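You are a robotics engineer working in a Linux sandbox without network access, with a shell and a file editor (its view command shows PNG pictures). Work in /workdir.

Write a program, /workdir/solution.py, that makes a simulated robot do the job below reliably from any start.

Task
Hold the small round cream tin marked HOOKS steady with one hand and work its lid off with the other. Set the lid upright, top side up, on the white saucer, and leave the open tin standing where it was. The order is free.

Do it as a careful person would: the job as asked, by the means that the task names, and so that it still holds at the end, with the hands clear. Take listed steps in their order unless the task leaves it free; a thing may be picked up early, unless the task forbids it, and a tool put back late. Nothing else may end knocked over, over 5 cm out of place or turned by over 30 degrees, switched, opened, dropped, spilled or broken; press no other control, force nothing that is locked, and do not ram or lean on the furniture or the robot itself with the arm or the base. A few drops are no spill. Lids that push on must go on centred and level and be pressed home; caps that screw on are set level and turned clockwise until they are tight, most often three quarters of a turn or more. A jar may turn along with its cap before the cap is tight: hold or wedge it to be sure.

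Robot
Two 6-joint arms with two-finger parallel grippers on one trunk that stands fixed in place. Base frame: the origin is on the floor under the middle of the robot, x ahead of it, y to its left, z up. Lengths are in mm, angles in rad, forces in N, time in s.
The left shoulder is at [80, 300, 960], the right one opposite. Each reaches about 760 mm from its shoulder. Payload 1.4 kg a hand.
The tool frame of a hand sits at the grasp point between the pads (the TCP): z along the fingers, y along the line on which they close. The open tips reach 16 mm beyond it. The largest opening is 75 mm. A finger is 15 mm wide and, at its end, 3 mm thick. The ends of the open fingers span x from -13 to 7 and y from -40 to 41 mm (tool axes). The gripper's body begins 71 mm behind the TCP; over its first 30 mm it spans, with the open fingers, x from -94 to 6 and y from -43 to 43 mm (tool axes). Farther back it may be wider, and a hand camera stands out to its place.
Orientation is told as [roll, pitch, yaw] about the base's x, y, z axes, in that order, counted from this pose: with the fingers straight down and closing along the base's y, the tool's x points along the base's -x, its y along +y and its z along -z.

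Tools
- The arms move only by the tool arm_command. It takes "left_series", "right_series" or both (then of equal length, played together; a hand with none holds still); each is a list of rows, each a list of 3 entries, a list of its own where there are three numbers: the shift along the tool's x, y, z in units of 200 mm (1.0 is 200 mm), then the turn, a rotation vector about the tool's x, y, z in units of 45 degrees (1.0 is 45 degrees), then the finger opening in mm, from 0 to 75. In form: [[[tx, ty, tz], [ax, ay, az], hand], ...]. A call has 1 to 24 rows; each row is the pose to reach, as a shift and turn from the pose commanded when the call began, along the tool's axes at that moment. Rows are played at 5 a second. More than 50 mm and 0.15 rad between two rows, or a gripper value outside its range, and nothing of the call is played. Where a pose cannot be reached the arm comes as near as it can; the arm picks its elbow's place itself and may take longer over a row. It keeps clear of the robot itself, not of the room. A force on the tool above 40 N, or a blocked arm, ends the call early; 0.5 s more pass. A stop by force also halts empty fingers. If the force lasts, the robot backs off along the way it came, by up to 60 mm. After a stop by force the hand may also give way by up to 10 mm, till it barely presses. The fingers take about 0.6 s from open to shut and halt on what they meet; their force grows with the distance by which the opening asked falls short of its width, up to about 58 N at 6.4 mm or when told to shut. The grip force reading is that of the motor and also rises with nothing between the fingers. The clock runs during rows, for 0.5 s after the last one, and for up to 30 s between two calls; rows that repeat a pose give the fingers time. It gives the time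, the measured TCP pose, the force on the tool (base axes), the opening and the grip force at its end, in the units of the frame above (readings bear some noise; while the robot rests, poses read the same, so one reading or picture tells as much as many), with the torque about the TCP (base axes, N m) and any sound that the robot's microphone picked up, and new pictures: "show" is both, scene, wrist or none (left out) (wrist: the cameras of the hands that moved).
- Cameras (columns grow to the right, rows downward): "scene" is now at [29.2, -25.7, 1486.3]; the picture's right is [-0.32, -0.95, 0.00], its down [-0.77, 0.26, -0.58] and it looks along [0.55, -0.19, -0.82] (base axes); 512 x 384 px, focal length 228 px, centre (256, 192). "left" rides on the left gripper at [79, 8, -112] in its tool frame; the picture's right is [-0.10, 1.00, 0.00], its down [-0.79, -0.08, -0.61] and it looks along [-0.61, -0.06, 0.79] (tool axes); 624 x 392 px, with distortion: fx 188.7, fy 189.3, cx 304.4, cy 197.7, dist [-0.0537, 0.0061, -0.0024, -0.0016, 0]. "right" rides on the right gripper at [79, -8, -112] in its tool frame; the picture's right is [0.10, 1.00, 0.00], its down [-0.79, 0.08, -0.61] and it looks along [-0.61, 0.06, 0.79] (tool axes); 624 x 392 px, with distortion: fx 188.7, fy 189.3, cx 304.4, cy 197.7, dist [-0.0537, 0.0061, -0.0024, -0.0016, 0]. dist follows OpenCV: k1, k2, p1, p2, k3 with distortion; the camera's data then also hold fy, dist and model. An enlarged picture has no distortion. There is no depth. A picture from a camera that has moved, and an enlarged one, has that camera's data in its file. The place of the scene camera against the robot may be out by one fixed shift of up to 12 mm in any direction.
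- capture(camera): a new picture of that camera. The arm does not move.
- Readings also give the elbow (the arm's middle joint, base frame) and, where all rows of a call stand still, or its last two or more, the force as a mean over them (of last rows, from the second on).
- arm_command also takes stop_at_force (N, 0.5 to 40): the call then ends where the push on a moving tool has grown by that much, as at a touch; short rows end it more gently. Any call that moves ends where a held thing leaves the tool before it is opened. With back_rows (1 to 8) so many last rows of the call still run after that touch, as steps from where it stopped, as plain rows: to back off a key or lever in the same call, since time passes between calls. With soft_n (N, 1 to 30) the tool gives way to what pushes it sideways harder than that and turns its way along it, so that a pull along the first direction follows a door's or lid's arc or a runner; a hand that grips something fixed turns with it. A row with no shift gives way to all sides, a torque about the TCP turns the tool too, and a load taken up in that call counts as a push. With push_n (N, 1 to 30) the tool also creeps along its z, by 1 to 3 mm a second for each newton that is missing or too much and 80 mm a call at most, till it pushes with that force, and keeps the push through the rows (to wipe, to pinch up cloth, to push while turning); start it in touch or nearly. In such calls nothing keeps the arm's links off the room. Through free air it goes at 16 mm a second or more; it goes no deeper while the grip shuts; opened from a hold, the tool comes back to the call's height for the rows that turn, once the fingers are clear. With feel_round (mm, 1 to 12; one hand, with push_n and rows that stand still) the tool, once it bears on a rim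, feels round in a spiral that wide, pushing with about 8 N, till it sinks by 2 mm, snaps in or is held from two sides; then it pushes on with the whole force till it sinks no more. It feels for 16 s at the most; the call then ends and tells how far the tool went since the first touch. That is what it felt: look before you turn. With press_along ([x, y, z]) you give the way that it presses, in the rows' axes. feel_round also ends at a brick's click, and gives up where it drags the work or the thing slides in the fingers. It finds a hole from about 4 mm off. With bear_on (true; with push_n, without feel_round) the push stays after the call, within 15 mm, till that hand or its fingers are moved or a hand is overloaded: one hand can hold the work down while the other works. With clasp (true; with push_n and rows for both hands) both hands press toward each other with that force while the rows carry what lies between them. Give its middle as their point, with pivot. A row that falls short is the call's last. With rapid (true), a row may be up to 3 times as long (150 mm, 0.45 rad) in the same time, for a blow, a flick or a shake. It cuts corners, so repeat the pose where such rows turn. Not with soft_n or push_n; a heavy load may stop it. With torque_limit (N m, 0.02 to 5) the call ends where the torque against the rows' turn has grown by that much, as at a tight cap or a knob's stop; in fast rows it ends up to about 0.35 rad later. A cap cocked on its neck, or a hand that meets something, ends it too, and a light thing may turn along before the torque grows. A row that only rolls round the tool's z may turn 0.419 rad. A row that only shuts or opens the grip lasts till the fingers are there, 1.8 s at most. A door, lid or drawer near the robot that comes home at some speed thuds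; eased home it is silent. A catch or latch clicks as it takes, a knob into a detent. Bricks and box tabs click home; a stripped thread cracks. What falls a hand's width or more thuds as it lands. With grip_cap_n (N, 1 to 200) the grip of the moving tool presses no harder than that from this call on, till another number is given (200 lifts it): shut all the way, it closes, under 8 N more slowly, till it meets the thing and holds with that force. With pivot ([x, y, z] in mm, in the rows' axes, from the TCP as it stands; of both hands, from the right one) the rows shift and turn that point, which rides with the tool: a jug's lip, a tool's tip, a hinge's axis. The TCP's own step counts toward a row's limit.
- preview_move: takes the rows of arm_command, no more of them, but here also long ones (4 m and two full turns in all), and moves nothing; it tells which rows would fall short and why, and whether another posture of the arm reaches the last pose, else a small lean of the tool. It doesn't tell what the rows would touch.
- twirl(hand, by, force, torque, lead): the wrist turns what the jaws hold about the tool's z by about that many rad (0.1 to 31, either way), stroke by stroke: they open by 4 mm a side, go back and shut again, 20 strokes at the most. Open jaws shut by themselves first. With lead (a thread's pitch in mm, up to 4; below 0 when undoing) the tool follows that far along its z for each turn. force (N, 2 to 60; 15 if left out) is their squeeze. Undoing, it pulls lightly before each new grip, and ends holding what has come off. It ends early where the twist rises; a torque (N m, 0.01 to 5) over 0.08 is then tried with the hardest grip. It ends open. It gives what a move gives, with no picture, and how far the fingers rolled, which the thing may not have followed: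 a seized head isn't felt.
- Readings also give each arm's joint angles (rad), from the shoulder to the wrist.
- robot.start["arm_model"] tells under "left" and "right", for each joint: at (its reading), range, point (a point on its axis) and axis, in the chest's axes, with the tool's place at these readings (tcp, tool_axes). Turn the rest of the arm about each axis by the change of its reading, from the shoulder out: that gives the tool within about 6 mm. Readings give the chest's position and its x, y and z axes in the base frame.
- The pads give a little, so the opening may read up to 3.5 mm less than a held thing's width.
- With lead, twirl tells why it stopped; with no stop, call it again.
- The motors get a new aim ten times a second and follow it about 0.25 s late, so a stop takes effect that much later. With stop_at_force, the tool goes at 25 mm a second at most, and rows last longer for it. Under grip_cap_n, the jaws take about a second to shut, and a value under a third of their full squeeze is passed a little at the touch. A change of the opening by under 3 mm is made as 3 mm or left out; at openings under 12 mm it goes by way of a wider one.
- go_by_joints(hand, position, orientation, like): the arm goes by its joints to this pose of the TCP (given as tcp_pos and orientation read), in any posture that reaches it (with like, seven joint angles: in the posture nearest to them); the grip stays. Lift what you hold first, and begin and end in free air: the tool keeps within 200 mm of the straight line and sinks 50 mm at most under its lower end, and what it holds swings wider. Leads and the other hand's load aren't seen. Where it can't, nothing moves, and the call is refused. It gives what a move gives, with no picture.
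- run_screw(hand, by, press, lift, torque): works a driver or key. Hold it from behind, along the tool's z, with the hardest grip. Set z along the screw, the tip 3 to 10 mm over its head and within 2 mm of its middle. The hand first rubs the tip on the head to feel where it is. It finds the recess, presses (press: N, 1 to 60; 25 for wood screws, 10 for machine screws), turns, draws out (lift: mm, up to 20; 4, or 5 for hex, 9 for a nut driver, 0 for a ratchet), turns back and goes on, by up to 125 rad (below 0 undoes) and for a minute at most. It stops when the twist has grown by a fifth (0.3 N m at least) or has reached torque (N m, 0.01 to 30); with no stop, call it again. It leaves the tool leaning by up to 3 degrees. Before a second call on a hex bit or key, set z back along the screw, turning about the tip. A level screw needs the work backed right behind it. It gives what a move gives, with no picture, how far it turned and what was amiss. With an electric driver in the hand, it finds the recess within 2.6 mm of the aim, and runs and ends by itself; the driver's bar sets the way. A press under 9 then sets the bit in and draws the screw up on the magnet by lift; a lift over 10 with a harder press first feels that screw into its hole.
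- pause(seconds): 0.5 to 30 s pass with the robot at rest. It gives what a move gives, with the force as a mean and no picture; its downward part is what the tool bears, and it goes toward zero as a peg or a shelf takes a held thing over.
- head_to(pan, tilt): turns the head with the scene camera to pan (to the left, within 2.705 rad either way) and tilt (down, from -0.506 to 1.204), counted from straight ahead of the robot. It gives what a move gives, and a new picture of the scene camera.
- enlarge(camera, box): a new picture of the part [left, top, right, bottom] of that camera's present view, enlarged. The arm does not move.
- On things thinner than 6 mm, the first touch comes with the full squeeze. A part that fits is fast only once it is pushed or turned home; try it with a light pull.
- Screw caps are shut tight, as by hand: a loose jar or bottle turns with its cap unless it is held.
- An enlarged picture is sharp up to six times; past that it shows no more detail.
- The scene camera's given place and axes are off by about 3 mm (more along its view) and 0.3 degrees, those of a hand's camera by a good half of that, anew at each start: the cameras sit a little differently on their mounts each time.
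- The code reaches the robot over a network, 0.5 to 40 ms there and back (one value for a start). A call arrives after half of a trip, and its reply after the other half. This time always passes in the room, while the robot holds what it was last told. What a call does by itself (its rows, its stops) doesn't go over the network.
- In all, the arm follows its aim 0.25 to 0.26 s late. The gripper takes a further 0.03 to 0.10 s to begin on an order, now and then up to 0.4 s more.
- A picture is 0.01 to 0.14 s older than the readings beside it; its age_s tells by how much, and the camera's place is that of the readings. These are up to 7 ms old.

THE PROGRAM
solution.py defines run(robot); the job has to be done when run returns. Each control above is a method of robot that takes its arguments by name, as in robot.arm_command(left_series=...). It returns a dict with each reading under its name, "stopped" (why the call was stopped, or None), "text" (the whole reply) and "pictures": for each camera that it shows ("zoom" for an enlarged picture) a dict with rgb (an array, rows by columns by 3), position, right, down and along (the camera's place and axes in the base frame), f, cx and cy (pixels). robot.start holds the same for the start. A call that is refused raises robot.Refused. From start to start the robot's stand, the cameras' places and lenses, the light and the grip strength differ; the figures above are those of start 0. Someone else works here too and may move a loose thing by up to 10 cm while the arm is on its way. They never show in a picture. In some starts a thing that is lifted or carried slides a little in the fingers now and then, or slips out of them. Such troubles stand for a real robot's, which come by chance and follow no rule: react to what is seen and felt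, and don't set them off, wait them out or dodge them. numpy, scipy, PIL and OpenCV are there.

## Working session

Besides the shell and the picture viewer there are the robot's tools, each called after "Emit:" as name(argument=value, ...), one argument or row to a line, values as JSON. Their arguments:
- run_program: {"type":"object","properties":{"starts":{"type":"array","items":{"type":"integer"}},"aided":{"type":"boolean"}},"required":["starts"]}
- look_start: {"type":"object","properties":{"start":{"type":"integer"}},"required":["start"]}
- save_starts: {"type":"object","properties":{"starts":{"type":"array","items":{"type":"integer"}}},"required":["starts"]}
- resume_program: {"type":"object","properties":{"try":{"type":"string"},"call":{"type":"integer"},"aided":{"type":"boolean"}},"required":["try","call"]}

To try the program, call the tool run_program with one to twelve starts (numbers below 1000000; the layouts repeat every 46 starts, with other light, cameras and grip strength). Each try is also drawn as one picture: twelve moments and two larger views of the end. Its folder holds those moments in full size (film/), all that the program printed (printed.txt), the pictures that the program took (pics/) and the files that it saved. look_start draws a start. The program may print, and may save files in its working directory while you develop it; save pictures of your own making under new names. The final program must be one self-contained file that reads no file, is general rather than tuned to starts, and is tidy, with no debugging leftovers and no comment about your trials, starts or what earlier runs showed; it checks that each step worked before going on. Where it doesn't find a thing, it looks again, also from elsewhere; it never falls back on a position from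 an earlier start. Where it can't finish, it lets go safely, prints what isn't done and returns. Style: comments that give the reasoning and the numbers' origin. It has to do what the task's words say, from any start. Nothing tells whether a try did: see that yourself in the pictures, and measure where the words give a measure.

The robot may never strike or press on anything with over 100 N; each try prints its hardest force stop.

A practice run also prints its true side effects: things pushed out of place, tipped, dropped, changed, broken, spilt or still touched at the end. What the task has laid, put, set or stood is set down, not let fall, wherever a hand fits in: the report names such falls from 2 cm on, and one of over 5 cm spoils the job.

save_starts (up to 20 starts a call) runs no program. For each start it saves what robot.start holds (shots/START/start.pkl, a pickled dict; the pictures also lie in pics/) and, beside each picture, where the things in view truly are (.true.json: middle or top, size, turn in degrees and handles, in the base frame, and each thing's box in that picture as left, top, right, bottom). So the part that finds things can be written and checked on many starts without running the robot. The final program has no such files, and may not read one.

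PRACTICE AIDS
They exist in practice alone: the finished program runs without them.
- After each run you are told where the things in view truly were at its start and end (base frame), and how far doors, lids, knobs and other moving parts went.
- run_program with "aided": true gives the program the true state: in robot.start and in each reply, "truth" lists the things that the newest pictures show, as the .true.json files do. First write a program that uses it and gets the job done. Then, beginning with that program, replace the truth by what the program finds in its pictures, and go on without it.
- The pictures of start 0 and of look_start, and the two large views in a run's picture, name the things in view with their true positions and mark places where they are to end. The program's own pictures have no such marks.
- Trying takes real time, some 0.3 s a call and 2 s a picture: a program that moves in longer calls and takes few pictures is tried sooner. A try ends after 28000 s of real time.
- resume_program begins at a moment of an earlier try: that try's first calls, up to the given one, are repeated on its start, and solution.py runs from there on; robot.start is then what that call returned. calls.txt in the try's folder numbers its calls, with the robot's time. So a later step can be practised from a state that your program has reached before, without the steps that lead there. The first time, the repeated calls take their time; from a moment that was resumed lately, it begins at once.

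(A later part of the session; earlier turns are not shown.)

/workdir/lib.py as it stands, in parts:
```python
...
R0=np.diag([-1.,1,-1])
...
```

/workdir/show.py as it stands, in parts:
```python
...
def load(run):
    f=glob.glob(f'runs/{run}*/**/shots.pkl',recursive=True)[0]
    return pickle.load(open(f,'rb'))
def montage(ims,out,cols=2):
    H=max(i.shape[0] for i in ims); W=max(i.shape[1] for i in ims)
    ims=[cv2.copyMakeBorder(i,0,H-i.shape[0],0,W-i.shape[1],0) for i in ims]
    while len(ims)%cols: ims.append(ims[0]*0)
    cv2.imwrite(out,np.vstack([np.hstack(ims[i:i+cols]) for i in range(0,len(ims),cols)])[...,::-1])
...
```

View /workdir/pics/v.png

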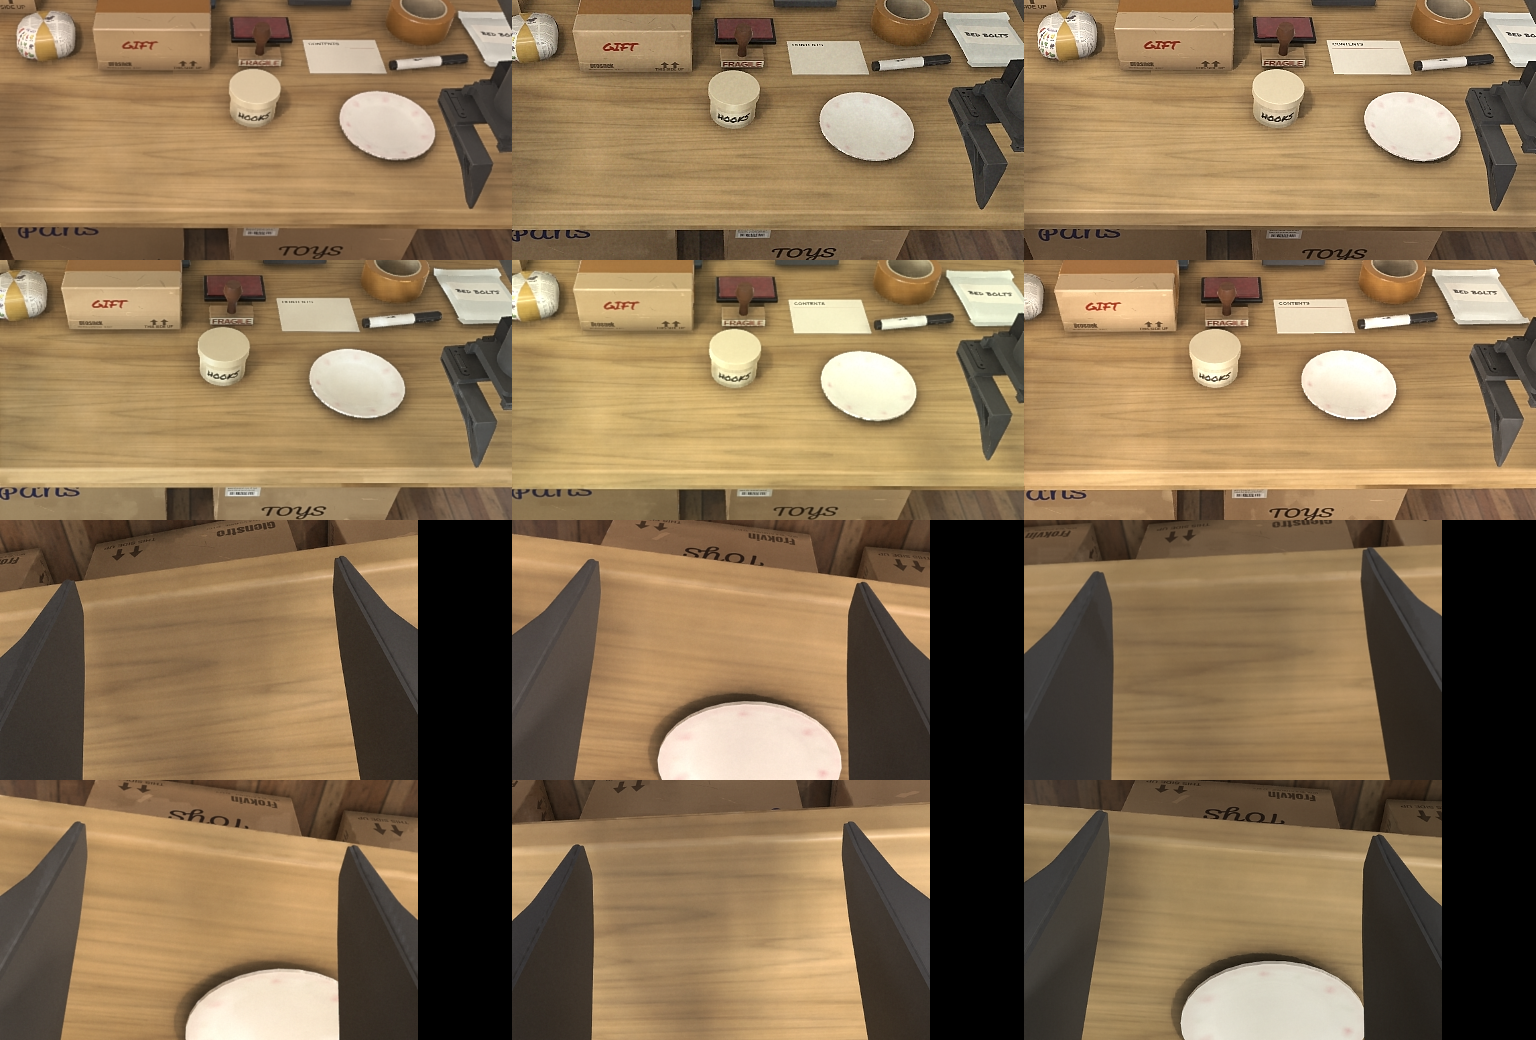

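```bash
cd /workdir && ls && cat lib.py && cat lib2.py
```

```text
exp.py
fk2.py
fk3.py
fr.py
geo.py
geo2.py
kin.py
lib.py
lib2.py
mont.py
pics
runs
shots
show.py
solution.py
start0
t1.py
tab.py
vis.py
import numpy as np, cv2, pickle
from scipy.spatial.transform import Rotation as Rot
np.set_printoptions(precision=1,suppress=True,linewidth=170)
R0=np.diag([-1.,1,-1])
def tool(az,th,roll=0):
    az,th,roll=np.radians([az,th,roll])
    z=np.array([np.cos(az)*np.cos(th),np.sin(az)*np.cos(th),-np.sin(th)])
    y=np.array([-np.sin(az),np.cos(az),0])
    return np.c_[np.cross(y,z),y,z]@Rot.from_rotvec([0,0,roll]).as_matrix()
def rv(R): return Rot.from_matrix(R).as_rotvec()
def mat(v): return Rot.from_rotvec(v).as_matrix()
def proj(p,X):
    d=np.array(X,float)-p['position']; z=d@p['along']
    x,y=(d@p['right'])/z,(d@p['down'])/z
    if 'dist' in p:
        k1,k2,p1,p2,k3=p['dist']; r2=x*x+y*y; k=1+k1*r2+k2*r2**2+k3*r2**3
        x,y=x*k+2*p1*x*y+p2*(r2+2*x*x), y*k+p1*(r2+2*y*y)+2*p2*x*y
    return np.stack([p['cx']+p['f']*x,p['cy']+p.get('fy',p['f'])*y],-1)
class Bot:
    def __init__(s,robot):
        s.r=robot; s.last=robot.start
        s.cmd={h:s.pose(h) for h in ('left','right')}
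        s.grip={h:75 for h in ('left','right')}
        s.shots=[]; s.log=[]
    def pose(s,h):
        return np.array(s.last[h+'_tcp_pos']),Rot.from_euler('xyz',s.last[h+'_orientation']).as_matrix()@R0
    def truth(s,r=None):
        return {t['name']:t for t in (r or s.last).get('truth',[])}
    def rep(s,h,tag=''):
        p,R=s.pose(h); c,Rc=s.cmd[h]; L=s.last
        print(f"{tag} t={L['time']} {h[0]} p={p} p-cmd={p-c} rot={np.degrees(rv(R@Rc.T))} F={np.array(L[h+'_contact_force'])} T={L[h+'_wrist_torque']} w={L[h+'_gripper_width']} g={L[h+'_grasp_force']}",L['stopped'] or '',
              [l for l in L['text'].split('\n') if not l.startswith(('left_','right_','chest','head pan','time:','left joints','right joints','stopped in'))] or '')
    def play(s,paths,**kw):
        a={}
        for h,path in paths.items():
            p0,Rc=s.cmd[h]
            a[h+'_series']=[[(Rc.T@(p-p0)/200).tolist(),(rv(Rc.T@R)/(np.pi/4)).tolist(),float(g)] for p,R,g in path]
        s.last=s.r.arm_command(**a,**kw)
        for h,path in paths.items():
            s.cmd[h]=path[-1][:2] if not s.last['stopped'] else s.pose(h); s.grip[h]=path[-1][2]
            s.log.append((h,s.cmd[h],s.pose(h),s.last[h+'_joint angles'],s.last[h+'_contact_force']+s.last[h+'_wrist_torque'],s.last['stopped'])); pickle.dump(s.log,open('log.pkl','wb'))
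        return s.last
    def move(s,goals,step=30,astep=0.1,hold=0,**kw):
        n=1; G={}
        for h,g in goals.items():
            p0,Rc=s.cmd[h]; p=p0 if g[0] is None else np.array(g[0],float); R=Rc if g[1] is None else g[1]
            G[h]=(p0,Rc,p-p0,rv(R@Rc.T),g[2] if len(g)>2 else s.grip[h])
            n=max(n,int(np.ceil(np.linalg.norm(G[h][2])/step)),int(np.ceil(np.linalg.norm(G[h][3])/astep)))
        ts=list(np.arange(1,n+1)/n)+[1]*hold
        for i in range(0,len(ts),24):
            r=s.play({h:[(p0+t*dp,mat(t*dr)@Rc,g) for t in ts[i:i+24]] for h,(p0,Rc,dp,dr,g) in G.items()},**kw)
            if r['stopped']: break
        return r
    def jac(s,h):
        m=s.r.start['arm_model'][h]; q=s.last[h+'_joint angles']; R=np.eye(3); t=np.zeros(3); A=[];P=[]
        for a,p,at,qi in zip(m['axis'],m['point'],m['at'],q):
            if not any(a): continue
            A.append(R@a); P.append(R@p+t); Ri=mat(np.array(a)*(qi-at)); t=R@(p-Ri@p)+t; R=R@Ri
        tcp=R@m['tcp']+t
        return np.r_[np.cross(A,tcp-np.array(P)).T,np.array(A).T]
    def settle(s,h,p,R,n=2,tol=.8,**kw):
        band=np.array([3,9,8,7,4,2])*1e-3
        for i in range(n):
            pm,Rm=s.pose(h); c,Rc=s.cmd[h]
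            if np.linalg.norm(p-pm)<tol and np.linalg.norm(rv(R@Rm.T))<.012*tol: break
            J=s.jac(h); e=np.linalg.solve(J,np.r_[p-pm,rv(R@Rm.T)]); o=np.linalg.solve(J,np.r_[c-pm,rv(Rc@Rm.T)])
            big=np.abs(e)*np.maximum(np.linalg.norm(J[:3],axis=0),100)>.4*tol
            o=e+np.where(big,np.sign(e)*np.maximum(band,np.sign(e)*o),o)
            d=J@o
            s.move({h:(pm+d[:3],mat(d[3:])@Rm)},**kw)
        else: i=n
        pm,Rm=s.pose(h); print('   settle',i,p-pm,np.degrees(rv(R@Rm.T)))
    def keep(s,name,pic,r):
        s.shots.append(dict(name=name,pic=pic,read={k:v for k,v in s.last.items() if k not in('pictures','truth')},truth=r.get('truth')))
        pickle.dump(s.shots,open('shots.pkl','wb'))
        return pic
    def cap(s,cam,name=''):
        r=s.r.capture(camera=cam); s.seen=s.truth(r); return s.keep(name or cam,r['pictures'][cam],r)
    def zoom(s,cam,pic,X,hh,name=''):
        u,v=proj(pic,X); H,W=pic['rgb'].shape[:2]; hw=hh*W/H
        u=np.clip(u,hw,W-hw); v=np.clip(v,hh,H-hh)
        r=s.r.enlarge(camera=cam,box=[int(u-hw),int(v-hh),int(u+hw),int(v+hh)]); s.seen=s.truth(r)
        return s.keep(name or cam+'_z',r['pictures']['zoom'],r)
def level(a):
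    k=np.cross(UP,a); return mat(k)
def measure(b,h,shape,f,a,name='',reach=20,tilt_sd=.1):
    w=b.r.capture(camera=h)['pictures'][h]
    mid=f+a*shape[-1][2]/2
    hh=np.clip(w['f']*62/((mid-w['position'])@w['along']),33,120)
    z=b.zoom(h,w,mid,hh,name)
    f,a,q=fit(z,shape,f,a,reach=reach,tilt_sd=tilt_sd)
    p,R=b.pose(h)
    print('  fit',h,f,np.degrees(a[:2]),round(q,2))
    return f,a
TIPC=np.array([-5.,0,16])
TIPS={'right':TIPC,'left':np.array([6.,0,16])}
def gpose(f,a,az,th,s,hgt,h='right'):
    L=level(a); R=L@tool(az,th,180*(h=='left')); u=L@np.array([np.cos(np.radians(az)),np.sin(np.radians(az)),0])
    return f+a*hgt-s*u-R@TIPS[h],R
def goto(b,h,p,R,n=2,g=None,**kw):
    pm,Rm=b.pose(h); c,Rc=b.cmd[h]
    b.move({h:(p,R) if g is None else (p,R,g)},**kw); b.settle(h,p,R,n)
def where(b,h,f,a):
    p,R=b.pose(h); t=p+R@TIPS[h]; u=unit(R[:,2]-a*(R[:,2]@a)); v=np.cross(a,u)
    print(f'  {h} tip: s={(f-t)@u:.1f} side={(f-t)@v:.1f} h={(t-f)@a:.1f} th={-np.degrees(np.arcsin(R[:,2]@a)):.1f} roll={np.degrees(np.arcsin(R[:,1]@a)):.1f}')
def tr(b,*names):
    b.r.capture(camera='scene')
    T=b.truth(b.r.capture(camera='right')); T.update(b.truth(b.r.capture(camera='left'))); T.update(b.truth(b.r.capture(camera='scene')))
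    print('  TRUE',[(n,T[n]['centre'],T[n]['yaw'],T[n]['tilt']) for n in ('tin','tin lid') if n in T])
def shake(b,h,amp=(10,8,6,4,2),d=(0,0,1)):
    p,R=b.cmd[h]; d=np.array(d,float)
    b.play({h:[(p+d*k*(-1)**i,R,b.grip[h]) for i,k in enumerate(amp) for _ in range(2)]+[(p,R,b.grip[h])]})
```

```bash
cd /workdir && cat vis.py && cat show.py && ls runs && sed -n '/^def run/,$p' runs/011_start0/solution.py
```

```text
from scipy.optimize import least_squares
from scipy.ndimage import map_coordinates, gaussian_filter1d
UP=np.array([0.,0,1])
TIN=((35.5,0,42),(39,42,55)); BODY=((35.5,0,51),); LID=((39,0,13),)
def unit(v): return v/np.linalg.norm(v,axis=-1,keepdims=True)
def outline(shape,foot,axis,eye,n=24):
    """3-D points on the visible edges and their tangents; foot may be (...,3)."""
    foot=np.asarray(foot,float)[...,None,:]
    d=eye-foot; h=d@axis; e1=d-h[...,None]*axis; dist=np.linalg.norm(e1,axis=-1); e1=e1/dist[...,None]; e2=np.cross(axis,e1)
    P=[];T=[];K=[]
    def add(r,z,phi,kind,side=False):
        c,s=np.cos(phi)[...,None],np.sin(phi)[...,None]
        p=foot+r*(c*e1+s*e2)+np.asarray(z)[...,None]*axis
        P.append(p); T.append(np.broadcast_to(axis,p.shape) if side else c*e2-s*e1); K.extend([kind]*p.shape[-2])
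    t=(np.arange(n)+.5)/n*2-1
    for i,(r,z0,z1) in enumerate(shape):
        lim=np.arccos(np.minimum(r/dist,.99))
        add(r,z0,lim*t*.95,10*i)
        top=z1+0*h
        if i+1<len(shape):
            top=z1-np.maximum(h-z1,0)/dist*np.sqrt(shape[i+1][0]**2-r*r)
        else:
            add(r,z1,lim*t*.95,10*i+2); add(r,z1,np.pi+(np.pi-lim)*t*.95,10*i+3)
        m=max(3,int(n*(z1-z0)/70))
        for sg in (-1,1): add(r,z0+(top-z0)*(np.arange(m)+1)/(m+1),sg*lim+np.zeros(m),10*i+1,True)
    return np.concatenate(P,-2),np.concatenate(T,-2),np.array(K)
def edges2d(pic,shape,foot,axis,n=24):
    P,T,K=outline(shape,foot,axis,pic['position'],n)
    uv=proj(pic,P); t=unit(proj(pic,P+.1*T)-uv)
    return uv,np.stack([-t[...,1],t[...,0]],-1),K
def colours(pic,sigma):
    L=np.log(cv2.GaussianBlur(pic['rgb'].astype(np.float32),(0,0),sigma)+12)
    return np.dstack([L.mean(2),4*(L[...,0]-L[...,1]),2*(L[...,1]-L[...,2])])
def sample(im,uv):
    m=(uv-.5).astype(np.float32).reshape(-1,uv.shape[-2],2)
    return cv2.remap(im,m[...,0],m[...,1],cv2.INTER_LINEAR,borderMode=cv2.BORDER_REPLICATE).reshape(uv.shape[:-1]+im.shape[2:])
def edge_maps(pic,sigma):
    C=colours(pic,sigma); gx=cv2.Sobel(C,-1,1,0)/8*sigma; gy=cv2.Sobel(C,-1,0,1)/8*sigma
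    a,b,c=(gx*gx).sum(2),(gx*gy).sum(2),(gy*gy).sum(2)
    ang=np.arange(12)*np.pi/12
    M=np.stack([np.sqrt(np.maximum(a*np.cos(t)**2+2*b*np.cos(t)*np.sin(t)+c*np.sin(t)**2,0)) for t in ang])
    e=np.maximum(M-1.5*np.roll(M,6,0),0)
    return (e/(e+.03)).astype(np.float32)
def score(M,uv,nrm):
    k=np.round(np.arctan2(nrm[...,1],nrm[...,0])/np.pi*12).astype(int)%12
    u=np.floor(uv).astype(int); ok=(u[...,0]>=0)&(u[...,0]<M.shape[2])&(u[...,1]>=0)&(u[...,1]<M.shape[1])
    return (M[k,np.clip(u[...,1],0,M.shape[1]-1),np.clip(u[...,0],0,M.shape[2]-1)]*ok).mean(-1)
def coarse(pic,shape,foot,axis,reach,depths=(0,)):
    """slide the outline across the picture"""
    eye=pic['position']; ray=unit(foot-eye); px=((foot-eye)@pic['along'])/pic['f']
    sig=max(1.,1.0/px); M=edge_maps(pic,sig); best=(-1,)
    g=np.arange(-reach,reach+.1,1.3); du,dv=[a.ravel() for a in np.meshgrid(g,g)]
    for dd in depths:
        f=foot+dd*ray; uv,nrm,K=edges2d(pic,shape,f,axis,14); s=((f-eye)@pic['along'])/pic['f']
        sc=score(M,uv+np.c_[du,dv][:,None]/s,nrm); i=sc.argmax()
        if sc[i]>best[0]: best=(sc[i],f+du[i]*pic['right']+dv[i]*pic['down'])
    return best
def refine(pic,shape,foot,axis,tilt_sd=.1,dbg=None):
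    eye=pic['position']; px=((foot-eye)@pic['along'])/pic['f']
    C=colours(pic,max(.8,.3/px)); b1=unit(np.cross(axis,pic['along'])); b2=np.cross(axis,b1); a0=axis; mid=shape[-1][2]/2
    def pose(x):
        a=unit(a0+x[3]*b1+x[4]*b2); return foot+mid*a0+x[:3]-mid*a,a
    x=np.zeros(5)
    for w in (4,3,2,1.3,1):
        W=max(w/px,2.); s=np.linspace(-1.5*W,1.5*W,41); ds=s[1]-s[0]
        uv,nrm,K=edges2d(pic,shape,*pose(x)); tan=nrm[:,::-1]*[1,-1]
        prof=sum(sample(C,uv[:,None]+s[:,None]*nrm[:,None]+o*max(.5,.5/px)*tan[:,None]) for o in (-2,-1,0,1,2))/5
        g=np.linalg.norm(np.gradient(prof,axis=1),axis=2)/ds
        peak=(g[:,1:-1]>=g[:,2:])&(g[:,1:-1]>=g[:,:-2])
        val=np.sqrt(g[:,1:-1])*peak*np.exp(-.5*(s[1:-1]/W*1.3)**2); i=val.argmax(1)+1; r=np.arange(len(uv))
        l,m,n=g[r,i-1],g[r,i],g[r,i+1]; off=s[i]+ds*.5*(l-n)/np.minimum(l-2*m+n,-1e-9)
        hit=uv+off[:,None]*nrm; st=m*max(.8,.3/px); wt=st/(st+.012)*(val.max(1)>0)
        H,Wd=C.shape[:2]; wt*=(uv[:,0]>2)&(uv[:,0]<Wd-2)&(uv[:,1]>2)&(uv[:,1]<H-2)
        dark=prof[...,0].min(1)<np.median(prof[:,20,0])-.75; wt*=~dark
        sd=max(.25*w,.4*px)
        def res(x):
            e=((edges2d(pic,shape,*pose(x))[0]-hit)*nrm).sum(1)*px
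            return np.r_[wt*np.sign(e)*np.sqrt(np.log1p((e/sd)**2)),x[3:]/tilt_sd]
        x=least_squares(res,x,x_scale=[1,1,1,.02,.02],max_nfev=15).x
    e=((edges2d(pic,shape,*pose(x))[0]-hit)*nrm).sum(1)*px
    good=(np.abs(e)<max(.5,.8*px))&(wt>.4)
    if dbg is not None: dbg.update(hit=hit,good=good,e=e,K=K,wt=wt,nrm=nrm)
    return (*pose(x),good.mean())
def fit(pic,shape,foot,axis,reach=25,depths=(-15,-7,0,7,15),**kw):
    sc,f=coarse(pic,shape,foot,axis,reach,depths)
    return refine(pic,shape,f,axis,**kw)
import sys,pickle,cv2,numpy as np,glob
def load(run):
    f=glob.glob(f'runs/{run}*/**/shots.pkl',recursive=True)[0]
    return pickle.load(open(f,'rb'))
def montage(ims,out,cols=2):
    H=max(i.shape[0] for i in ims); W=max(i.shape[1] for i in ims)
    ims=[cv2.copyMakeBorder(i,0,H-i.shape[0],0,W-i.shape[1],0) for i in ims]
    while len(ims)%cols: ims.append(ims[0]*0)
    cv2.imwrite(out,np.vstack([np.hstack(ims[i:i+cols]) for i in range(0,len(ims),cols)])[...,::-1])
if __name__=='__main__':
    S=load(sys.argv[1]); cols=int(sys.argv[2]); idx=[int(a) for a in sys.argv[3:]] or range(len(S))
    ims=[]
    for i in idx:
        im=S[i]['pic']['rgb'].copy(); cv2.putText(im,f"{i} {S[i]['name']}",(4,16),0,0.55,(0,255,255),2); ims.append(im)
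    montage(ims,'pics/v.png',cols)
002_start1
004_start0
005_start0
006_start0
007_start0
008_start0
009_start0
010_start0
011_start0
012_start1
012_start10
012_start11
012_start12
012_start2
012_start3
012_start4
012_start5
012_start6
012_start7
012_start8
012_start9
def run(robot):
    b=Bot(robot)
    r=b.last=robot.head_to(pan=0,tilt=0.8); sc=b.keep('scene',r['pictures']['scene'],r)
    T=b.truth(); f=np.array(T['tin']['centre'])*[1,1,0]+[0,0,860]; a=UP
    b.move({'right':([397,-300,1000],None),'left':([397,300,1000],None)})
    W=np.array([540,30,860.])
    pl,Rl=gpose(W,UP,-90,45,100,110,'left')
    b.move({'left':([450,250,1000],tool(90,90))})
    b.move({'left':(pl,Rl)})
    az,th=26,40
    b.move({'right':gpose(f,a,az,th,90,110)})
    for s,hg in ((70,75),(35,50),(13,46)):
        goto(b,'right',*gpose(f,a,az,th,s,hg),step=10,n=5)
        f,a=measure(b,'right',TIN,f,a,tilt_sd=.1 if s>50 else .003); where(b,'right',f,a)
    b.move({'right':(None,None,0)},hold=4); b.rep('right','grip')
    f,a=measure(b,'right',TIN,f,a,tilt_sd=.003); where(b,'right',f,a)
    p,R=b.pose('right'); rel=(R.T@(f-p),R.T@a)
    goto(b,'right',p+[0,0,10],R,step=4,n=2,)
    W[2]=f[2]
    goto(b,'right',*gpose(W+[0,0,5],a,80,th,13,46),step=12,astep=.06)
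    goto(b,'right',*gpose(W+[0,0,-5],a,80,th,13,46),step=3,n=2); b.rep('right','down'); tr(b)
    p,R=b.pose('right'); f,a=measure(b,'right',TIN,p+R@rel[0],R@rel[1],tilt_sd=.003); where(b,'right',f,a)
    fl,al=measure(b,'left',TIN,W,UP,reach=35); where(b,'left',fl,al)
    for s,hg in ((60,40),(25,21),(4,18)):
        goto(b,'left',*gpose(fl,al,-90,52,s,hg,'left'),step=8,n=5); b.rep('left')
        fl,al=measure(b,'left',TIN,fl,al,tilt_sd=.1 if s>50 else .003); where(b,'left',fl,al)
    b.move({'left':(None,None,0)},hold=4); b.rep('left','grip'); b.rep('right'); tr(b); print(b.last['left_joint angles'])
    b.zoom('scene',sc,W+[0,0,40],32)
    P0={h:b.pose(h) for h in ('left','right')}
    for i in range(24):
        g={}
        for h,dz in (('left',-7),('right',7)):
            pm,Rm=b.pose(h); c,Rc=b.cmd[h]; e=P0[h][0]-pm
            if h=='right': e[2]=0
            g[h]=(c+e*.8+[0,0,dz],mat(.8*rv(P0[h][1]@Rm.T))@Rc)
        r=b.move(g,step=3)
        b.rep('left'); b.rep('right')
        if r['stopped'] or (b.pose('right')[0]-P0['right'][0]-b.pose('left')[0]+P0['left'][0])[2]>25: break
        if i%5==4: tr(b); b.zoom('scene',sc,W+[0,0,40],32)
    tr(b); b.zoom('scene',sc,W+[0,0,40],32); w=b.cap('right'); b.cap('left')
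```

```bash
cd /workdir && ls runs/011_start0 runs/011_start0/film && cat runs/011_start0/printed.txt | cut -c1-200 | tail -60; cat shots/0/pics/000_scene.true.json | head -c 2500
```

```text
runs/011_start0:
calls.txt
film
film.png
log.pkl
pics
printed.txt
shots.pkl
solution.py

runs/011_start0/film:
00_0s.png
01_6s.png
02_18s.png
03_23s.png
04_35s.png
05_40s.png
06_51s.png
07_60s.png
08_65s.png
09_65s.png
10_70s.png
11_70s.png
   settle 5 [-0.9  1.5 -0.6] [ 0.1 -0.1  0.1]
  fit right [675.2  -2.2 853. ] [0.3 2.6] 0.9
  right tip: s=75.5 side=-1.5 h=80.8 th=38.7 roll=2.2
   settle 5 [-2.3 -1.1 -4.6] [-0.2  0.6  0.2]
  fit right [673.7   0.5 855.8] [0.1 2.6] 0.9
  right tip: s=32.2 side=3.5 h=52.0 th=39.5 roll=-0.0
   settle 5 [-1.2  0.7 -4.1] [-0.   0.2  0. ]
  fit right [675.7  -1.1 856.3] [0.1 2.6] 0.84
  right tip: s=13.4 side=-1.0 h=49.6 th=39.9 roll=-0.1
grip t=29.0 r p=[649.1 -10.1 913. ] p-cmd=[-2.4 -0.4 -9. ] rot=[-0.7  0.9  0.1] F=[5.5 3.8 0.7] T=[-0.02, 0.02, 0.01] w=71.0 g=57.8  
  fit right [674.9  -0.1 856.5] [0.1 2.6] 0.83
  right tip: s=13.3 side=-0.0 h=49.6 th=39.8 roll=-0.1
   settle 2 [ 1.1 -0.5  4.8] [ 0.3 -0.4 -0.1]
   settle 2 [-0.6  0.6  1.8] [ 0.3  0.2 -0. ]
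   settle 2 [-2.4 -1.7 -6.2] [-0.6  0.9  0. ]
down t=39.9 r p=[537.6   6.  911.3] p-cmd=[ 6.9  6.6 22.2] rot=[ 1.9 -3.   0.5] F=[2.9 1.2 5.1] T=[-0.05, -0.08, -0.06] w=71.0 g=57.2  
  TRUE [('tin', [539.0, 32.0, 886.0], -37.0, 0), ('tin lid', [539.0, 32.0, 908.0], -37.0, 0)]
  fit right [542.3  33.3 854.2] [-0.7  1.6] 0.83
  right tip: s=13.8 side=1.1 h=49.8 th=40.3 roll=-0.2
  fit left [536.8  31.9 849.8] [ 4.7 -1. ] 0.77
  left tip: s=102.4 side=-1.1 h=120.0 th=44.3 roll=-4.9
   settle 5 [ 1.   0.1 -0.1] [ 0.1 -0.2 -0. ]
 t=46.9 l p=[539.8 105.5 899.9] p-cmd=[2.9 1.8 5.2] rot=[ 0.2 -1.2  0.2] F=[1.7 0.1 1.5] T=[0.09, -0.01, -0.02] w=75.0 g=0.1  
  fit left [541.8  31.9 850.7] [ 4.3 -1.8] 0.8
  left tip: s=60.3 side=6.4 h=37.9 th=51.2 roll=0.5
   settle 5 [ 0.   0.6 -0.8] [-0.   0.1 -0. ]
 t=52.5 l p=[544.1  70.  882.5] p-cmd=[-0.9  1.7 -7.7] rot=[0.4 0.8 0.4] F=[10.3 -0.8 -1.1] T=[0.01, 0.03, -0.04] w=75.0 g=0.0  
  fit left [542.8  31.8 853.1] [ 4.4 -2.1] 0.61
  left tip: s=24.6 side=0.7 h=19.2 th=51.7 roll=-0.2
   settle 5 [0.1 0.6 0.7] [-0.1  0.1  0.1]
 t=57.5 l p=[544.8  48.8 879.9] p-cmd=[ 0.   1.6 -7.2] rot=[0.5 0.6 0.1] F=[12.4 -1.4 -0.4] T=[0.03, 0.05, -0.01] w=75.0 g=0.0  
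  fit left [542.4  32.3 853.7] [ 4.4 -2.1] 0.27
  left tip: s=2.9 side=-0.4 h=16.8 th=52.1 roll=-0.1
grip t=59.5 l p=[545.   48.9 879.7] p-cmd=[ 0.2  1.7 -7.4] rot=[0.5 0.6 0.3] F=[ 5.5 -0.6  0.5] T=[-0.06, 0.06, -0.04] w=65.8 g=57.7  
 t=59.5 r p=[537.6   6.1 911.1] p-cmd=[ 6.9  6.7 22. ] rot=[ 2.  -3.   0.6] F=[0.2 0.  3.7] T=[0.0, -0.05, -0.01] w=71.0 g=57.2  
  TRUE [('tin', [539.0, 32.0, 886.0], -37.0, 0), ('tin lid', [539.0, 32.0, 908.0], -36.0, 0)]
[0.236, 1.051, 0.0, 0.876, 1.119, 0.948, 1.864]
 t=60.8 l p=[545.   48.5 879.2] p-cmd=[ 0.2  1.3 -0.9] rot=[0.  0.6 0.2] F=[ 9.6 -1.2  0.9] T=[0.08, -0.02, 0.04] w=65.8 g=58.2  
 t=60.8 r p=[537.8   5.7 911.3] p-cmd=[ 7.1  6.3 15.2] rot=[ 2.  -3.   0.6] F=[-3.3 -1.7  1.6] T=[0.04, -0.13, 0.01] w=71.0 g=56.8  
 t=61.9 l p=[544.3  46.9 878.5] p-cmd=[-0.5 -0.6  5. ] rot=[-0.9  0.7  0.1] F=[-0.5  1.5  0.7] T=[0.01, 0.16, -0.05] w=65.8 g=57.9  
 t=61.9 r p=[537.1   4.  911.8] p-cmd=[6.6 4.3 8.7] rot=[ 1.3 -2.8  0.5] F=[-6.8 -1.7 -1.4] T=[0.13, -0.27, 0.01] w=71.0 g=56.4  
 t=63.1 l p=[543.   44.9 878. ] p-cmd=[-2.4 -4.2 10.5] rot=[-2.5  0.9  0.1] F=[0.  0.3 2.5] T=[-0.08, 0.16, -0.09] w=65.8 g=57.4  
 t=63.1 r p=[535.7   1.9 912.8] p-cmd=[4.8 0.5 2.7] rot=[-0.1 -2.2  0.5] F=[-9.6 -3.  -2.2] T=[0.09, -0.26, 0.04] w=70.8 g=56.4  
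 t=64.2 l p=[544.2  46.4 877.7] p-cmd=[-2.8 -5.9 15.8] rot=[-3.3  1.1  0.3] F=[-12.5   2.3   1.3] T=[-0.17, 0.17, -0.05] w=65.8 g=57.8  
 t=64.2 r p=[535.8   2.2 913.1] p-cmd=[ 3.4 -2.6 -4. ] rot=[-1.3 -1.7  0.5] F=[4.1 1.5 0.1] T=[-0.03, -0.15, 0.15] w=70.8 g=56.0  
 t=65.3 l p=[544.9  47.6 877.7] p-cmd=[-2.7 -6.7 21.2] rot=[-3.6  1.2  0.1] F=[-4.   0.6  3.7] T=[-0.04, 0.3, -0.08] w=65.5 g=57.9  
 t=65.3 r p=[536.4   3.2 913. ] p-cmd=[  2.5  -4.7 -11.1] rot=[-2.2 -1.1  0.3] F=[-1.4 -0.2 -1.8] T=[-0.2, -0.36, 0.12] w=70.8 g=55.8  
  TRUE [('tin', [537.0, 29.0, 886.0], -37.0, 0), ('tin lid', [538.0, 29.0, 908.0], -37.0, 0)]
 t=66.6 l p=[544.9  47.8 877.4] p-cmd=[-2.8 -7.5 26.3] rot=[-4.   1.3  0.1] F=[0.9 0.6 5.3] T=[-0.03, 0.42, -0.11] w=65.5 g=58.0  
 t=66.6 r p=[536.5   3.2 913.5] p-cmd=[  1.7  -7.  -17.6] rot=[-3.1 -0.7  0.1] F=[ 2.8  1.1 -3.1] T=[-0.18, -0.35, 0.13] w=70.8 g=55.9  
 t=67.8 l p=[544.9  47.  876.9] p-cmd=[-2.9 -9.2 31. ] rot=[-4.9  1.1  0.4] F=[ 4.1 -0.5  6.5] T=[0.03, 0.54, -0.13] w=65.5 g=57.8  
 t=67.8 r p=[537.1   3.1 913.4] p-cmd=[  1.4  -9.4 -24.7] rot=[-4.1 -0.3 -0. ] F=[-8.  -4.1 -6.8] T=[-0.14, -0.52, 0.09] w=70.8 g=56.5  
 t=68.9 l p=[545.4  47.4 876.7] p-cmd=[ -2.4 -10.3  35.6] rot=[-5.8  1.2  0.4] F=[-5.9  2.2  8.2] T=[0.01, 0.49, -0.12] w=65.5 g=57.5  
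 t=68.9 r p=[537.4   2.9 913.5] p-cmd=[  1.3 -12.  -31.6] rot=[-5.   0.2 -0.4] F=[-1.8 -1.7 -5.8] T=[-0.15, -0.51, 0.11] w=70.8 g=56.5  
 t=70.0 l p=[545.9  47.5 876.3] p-cmd=[ -1.6 -11.4  39.8] rot=[-6.3  0.9  0.4] F=[-9.9  2.1  7.5] T=[-0.05, 0.34, 0.01] w=65.5 g=57.4  ['heard: pop']
 t=70.0 r p=[536.3  10.4 935.4] p-cmd=[  0.   -7.1 -16.7] rot=[-1.8  1.2 -0.5] F=[-0.1 -0.2 -1.7] T=[-0.14, -0.06, -0.03] w=70.8 g=55.9  ['heard: pop']
  TRUE [('tin', [539.0, 28.0, 886.0], -36.0, 0), ('tin lid', [538.0, 35.0, 933.0], -37.0, 4)]
{"time_s": 0.0, "things": [{"name": "tin", "centre": [670.0, 0.0, 886.0], "size": [71.0, 71.0, 51.0], "yaw": -90.0, "tilt": 0, "foot_top_z": [860.0, 911.0], "box": [183, 150, 204, 164]}, {"name": "pink-rimmed saucer", "centre": [630.0, -200.0, 868.0], "size": [139.0, 139.0, 16.0], "yaw": -90.0, "tilt": 0, "foot_top_z": [860.0, 875.0], "box": [230, 136, 267, 163]}, {"name": "marker pen", "centre": [780.0, -310.0, 869.0], "size": [135.0, 20.0, 18.0], "yaw": -82.0, "tilt": 0, "foot_top_z": [860.0, 878.0], "box": [247, 114, 277, 127]}, {"name": "tin lid", "centre": [670.0, 0.0, 908.0], "size": [78.0, 78.0, 13.0], "yaw": -90.0, "tilt": 0, "foot_top_z": [902.0, 915.0], "box": [180, 138, 203, 156]}, {"name": "contents card", "centre": [805.0, -170.0, 860.0], "size": [130.0, 90.0, 1.0], "yaw": -90.0, "tilt": 0, "foot_top_z": [860.0, 861.0], "box": [212, 116, 247, 135]}, {"name": "wrapped bundle", "centre": [830.0, 350.0, 888.0], "size": [100.0, 94.0, 56.0], "yaw": -80.0, "tilt": 0, "foot_top_z": [860.0, 916.0], "box": [76, 131, 108, 157]}, {"name": "rabbit figurine", "centre": [809.0, 471.0, 910.0], "size": [63.0, 60.0, 100.0], "yaw": 160.0, "tilt": 0, "foot_top_z": [860.0, 960.0], "box": [36, 141, 70, 163]}]}
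```

View /workdir/start0/pics/000_scene.png

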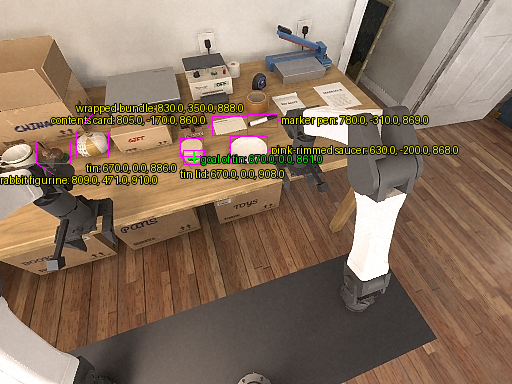

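```bash
cd /workdir && cat > t2.py <<'E'
from show import *
ims=[]
for s in (1,2,4):
    S=load(f'012_start{s}/'[:-1]) if 0 else pickle.load(open(f'runs/012_start{s}/shots.pkl','rb'))
    ims+= [S[2]['pic']['rgb'],S[3]['pic']['rgb']]
    print({k:v for k,v in S[2]['pic'].items() if k!='rgb'})
montage(ims,'pics/v.png',2)
E
python3 t2.py; cat exp.py; cat runs/011_start0/calls.txt | head -20
```

```text
{'position': array([ 317.7,  347.5, 1120.1]), 'right': array([0.1026, 0.9947, 0.0098]), 'down': array([ 0.782 , -0.0867,  0.6172]), 'along': array([ 0.6147, -0.0556, -0.7867]), 'f': 755.4, 'cx': 310.8, 'cy': 180.1, 'age_s': 0.118}
{'position': array([ 315.2,  349.1, 1119.9]), 'right': array([ 0.1055,  0.9944, -0.0034]), 'down': array([ 0.7812, -0.0808,  0.619 ]), 'along': array([ 0.6152, -0.068 , -0.7854]), 'f': 755.4, 'cx': 306.6, 'cy': 176.0, 'age_s': 0.048}
{'position': array([ 315.4,  344.9, 1120.5]), 'right': array([0.0964, 0.9954, 0.0084]), 'down': array([ 0.7875, -0.0814,  0.611 ]), 'along': array([ 0.6089, -0.0523, -0.7916]), 'f': 754.7, 'cx': 306.6, 'cy': 179.9, 'age_s': 0.119}
def run(robot):
    b=Bot(robot)
    r=b.last=robot.head_to(pan=0,tilt=0.8)
    b.move({'right':([397,-340,1010],None),'left':([397,340,1010],None)})
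    b.move({'right':([430,-390,1020],R0),'left':([430,390,1020],R0)})
    sc=b.cap('scene')
    uv=proj(sc,np.array([[x,y,860] for x in (470,850) for y in (-430,250)]))
    box=[*np.floor(uv.min(0)),*np.ceil(uv.max(0))]
    r=robot.enlarge(camera='scene',box=[int(v) for v in box]); b.keep('wide',r['pictures']['zoom'],r)
    for h in ('left','right'):
        w=robot.start['pictures'][h]; p,R=np.array(robot.start[h+'_tcp_pos']),R0
        b.zoom(h,w,p+R@[-10,0,0],48)
    print(box,r['pictures']['zoom']['rgb'].shape,sc['f'],w['f'],w['rgb'].shape,w.get('model'))
1 1.3 s head_to
2 2.6 s arm_command
3 6.3 s arm_command
4 8.4 s arm_command
5 11.2 s arm_command
6 12.7 s arm_command
7 13.4 s arm_command
8 14.2 s arm_command
9 14.9 s arm_command
10 15.6 s arm_command
11 16.3 s arm_command
12 16.4 s capture
13 16.4 s enlarge
14 18.1 s arm_command
15 18.8 s arm_command
16 19.6 s arm_command
17 20.3 s arm_command
18 21.0 s arm_command
19 21.9 s arm_command
20 21.9 s capture
```

View /workdir/pics/v.png

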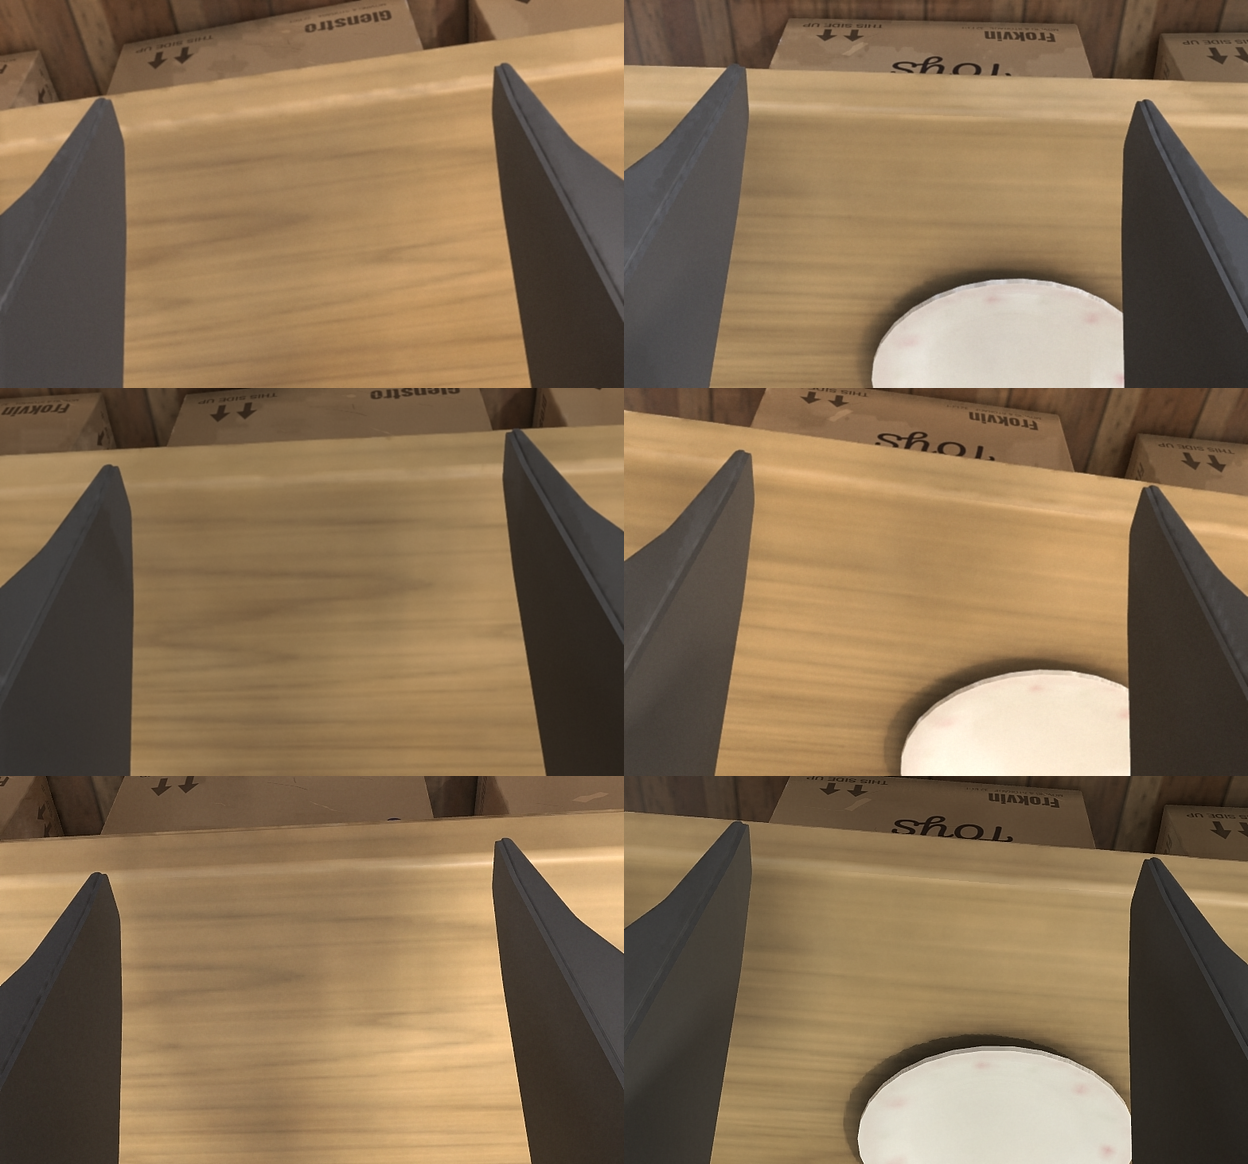

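```bash
cd /workdir && cat > t3.py <<'E'
exec(open('lib.py').read()); exec(open('vis.py').read())
import matplotlib; matplotlib.use('Agg'); import matplotlib.pyplot as plt
fig,ax=plt.subplots(1,2,figsize=(15,8))
for s in (1,2,4,5,6,8,9,10):
    S=pickle.load(open(f'runs/012_start{s}/shots.pkl','rb'))
    for h,i in (('left',2),('right',3)):
        pic=S[i]['pic']; rd=S[i]['read']; p=np.array(rd[h+'_tcp_pos']); R=Rot.from_euler('xyz',rd[h+'_orientation']).as_matrix()@R0
        c={k:R.T@pic[k] for k in ('right','down','along')}; c['position']=R.T@(pic['position']-p)
        print(s,h,c['position'],rd[h+'_gripper_width'])
        g=cv2.GaussianBlur(pic['rgb'].astype(np.float32),(0,0),.8)
        m=((g[...,0]-g[...,2])<40)&(g[...,0]<125)
        cs,_=cv2.findContours(m.astype(np.uint8),cv2.RETR_LIST,cv2.CHAIN_APPROX_NONE)
        uv=np.vstack([k[:,0] for k in cs if len(k)>300])+.5
        ray=c['along']+np.outer((uv[:,0]-pic['cx'])/pic['f'],c['right'])+np.outer((uv[:,1]-pic['cy'])/pic['f'],c['down'])
        for sg in (-1,1):
            t=(sg*37.5-c['position'][1])/ray[:,1]; X=c['position']+t[:,None]*ray; ok=(t>0)&(abs(X[:,0]+15)<35)&(abs(X[:,2])<30)
            ax[0].plot(X[ok,0],X[ok,2],'.',ms=.6,color='rb'[sg>0])
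        t=(6-c['position'][0])/ray[:,0]; X=c['position']+t[:,None]*ray; ok=(t>0)&(abs(abs(X[:,1])-42)<12)&(abs(X[:,2])<30)
        ax[1].plot(abs(X[ok,1]),X[ok,2],'.',ms=.6)
for a in ax: a.set_aspect('equal'); a.grid()
plt.savefig('pics/v.png',dpi=80)
E
python3 t3.py
```

```text
Traceback (most recent call last):
  File "/workdir/t3.py", line 2, in <module>
    import matplotlib; matplotlib.use('Agg'); import matplotlib.pyplot as plt
    ^^^^^^^^^^^^^^^^^
ModuleNotFoundError: No module named 'matplotlib'
```

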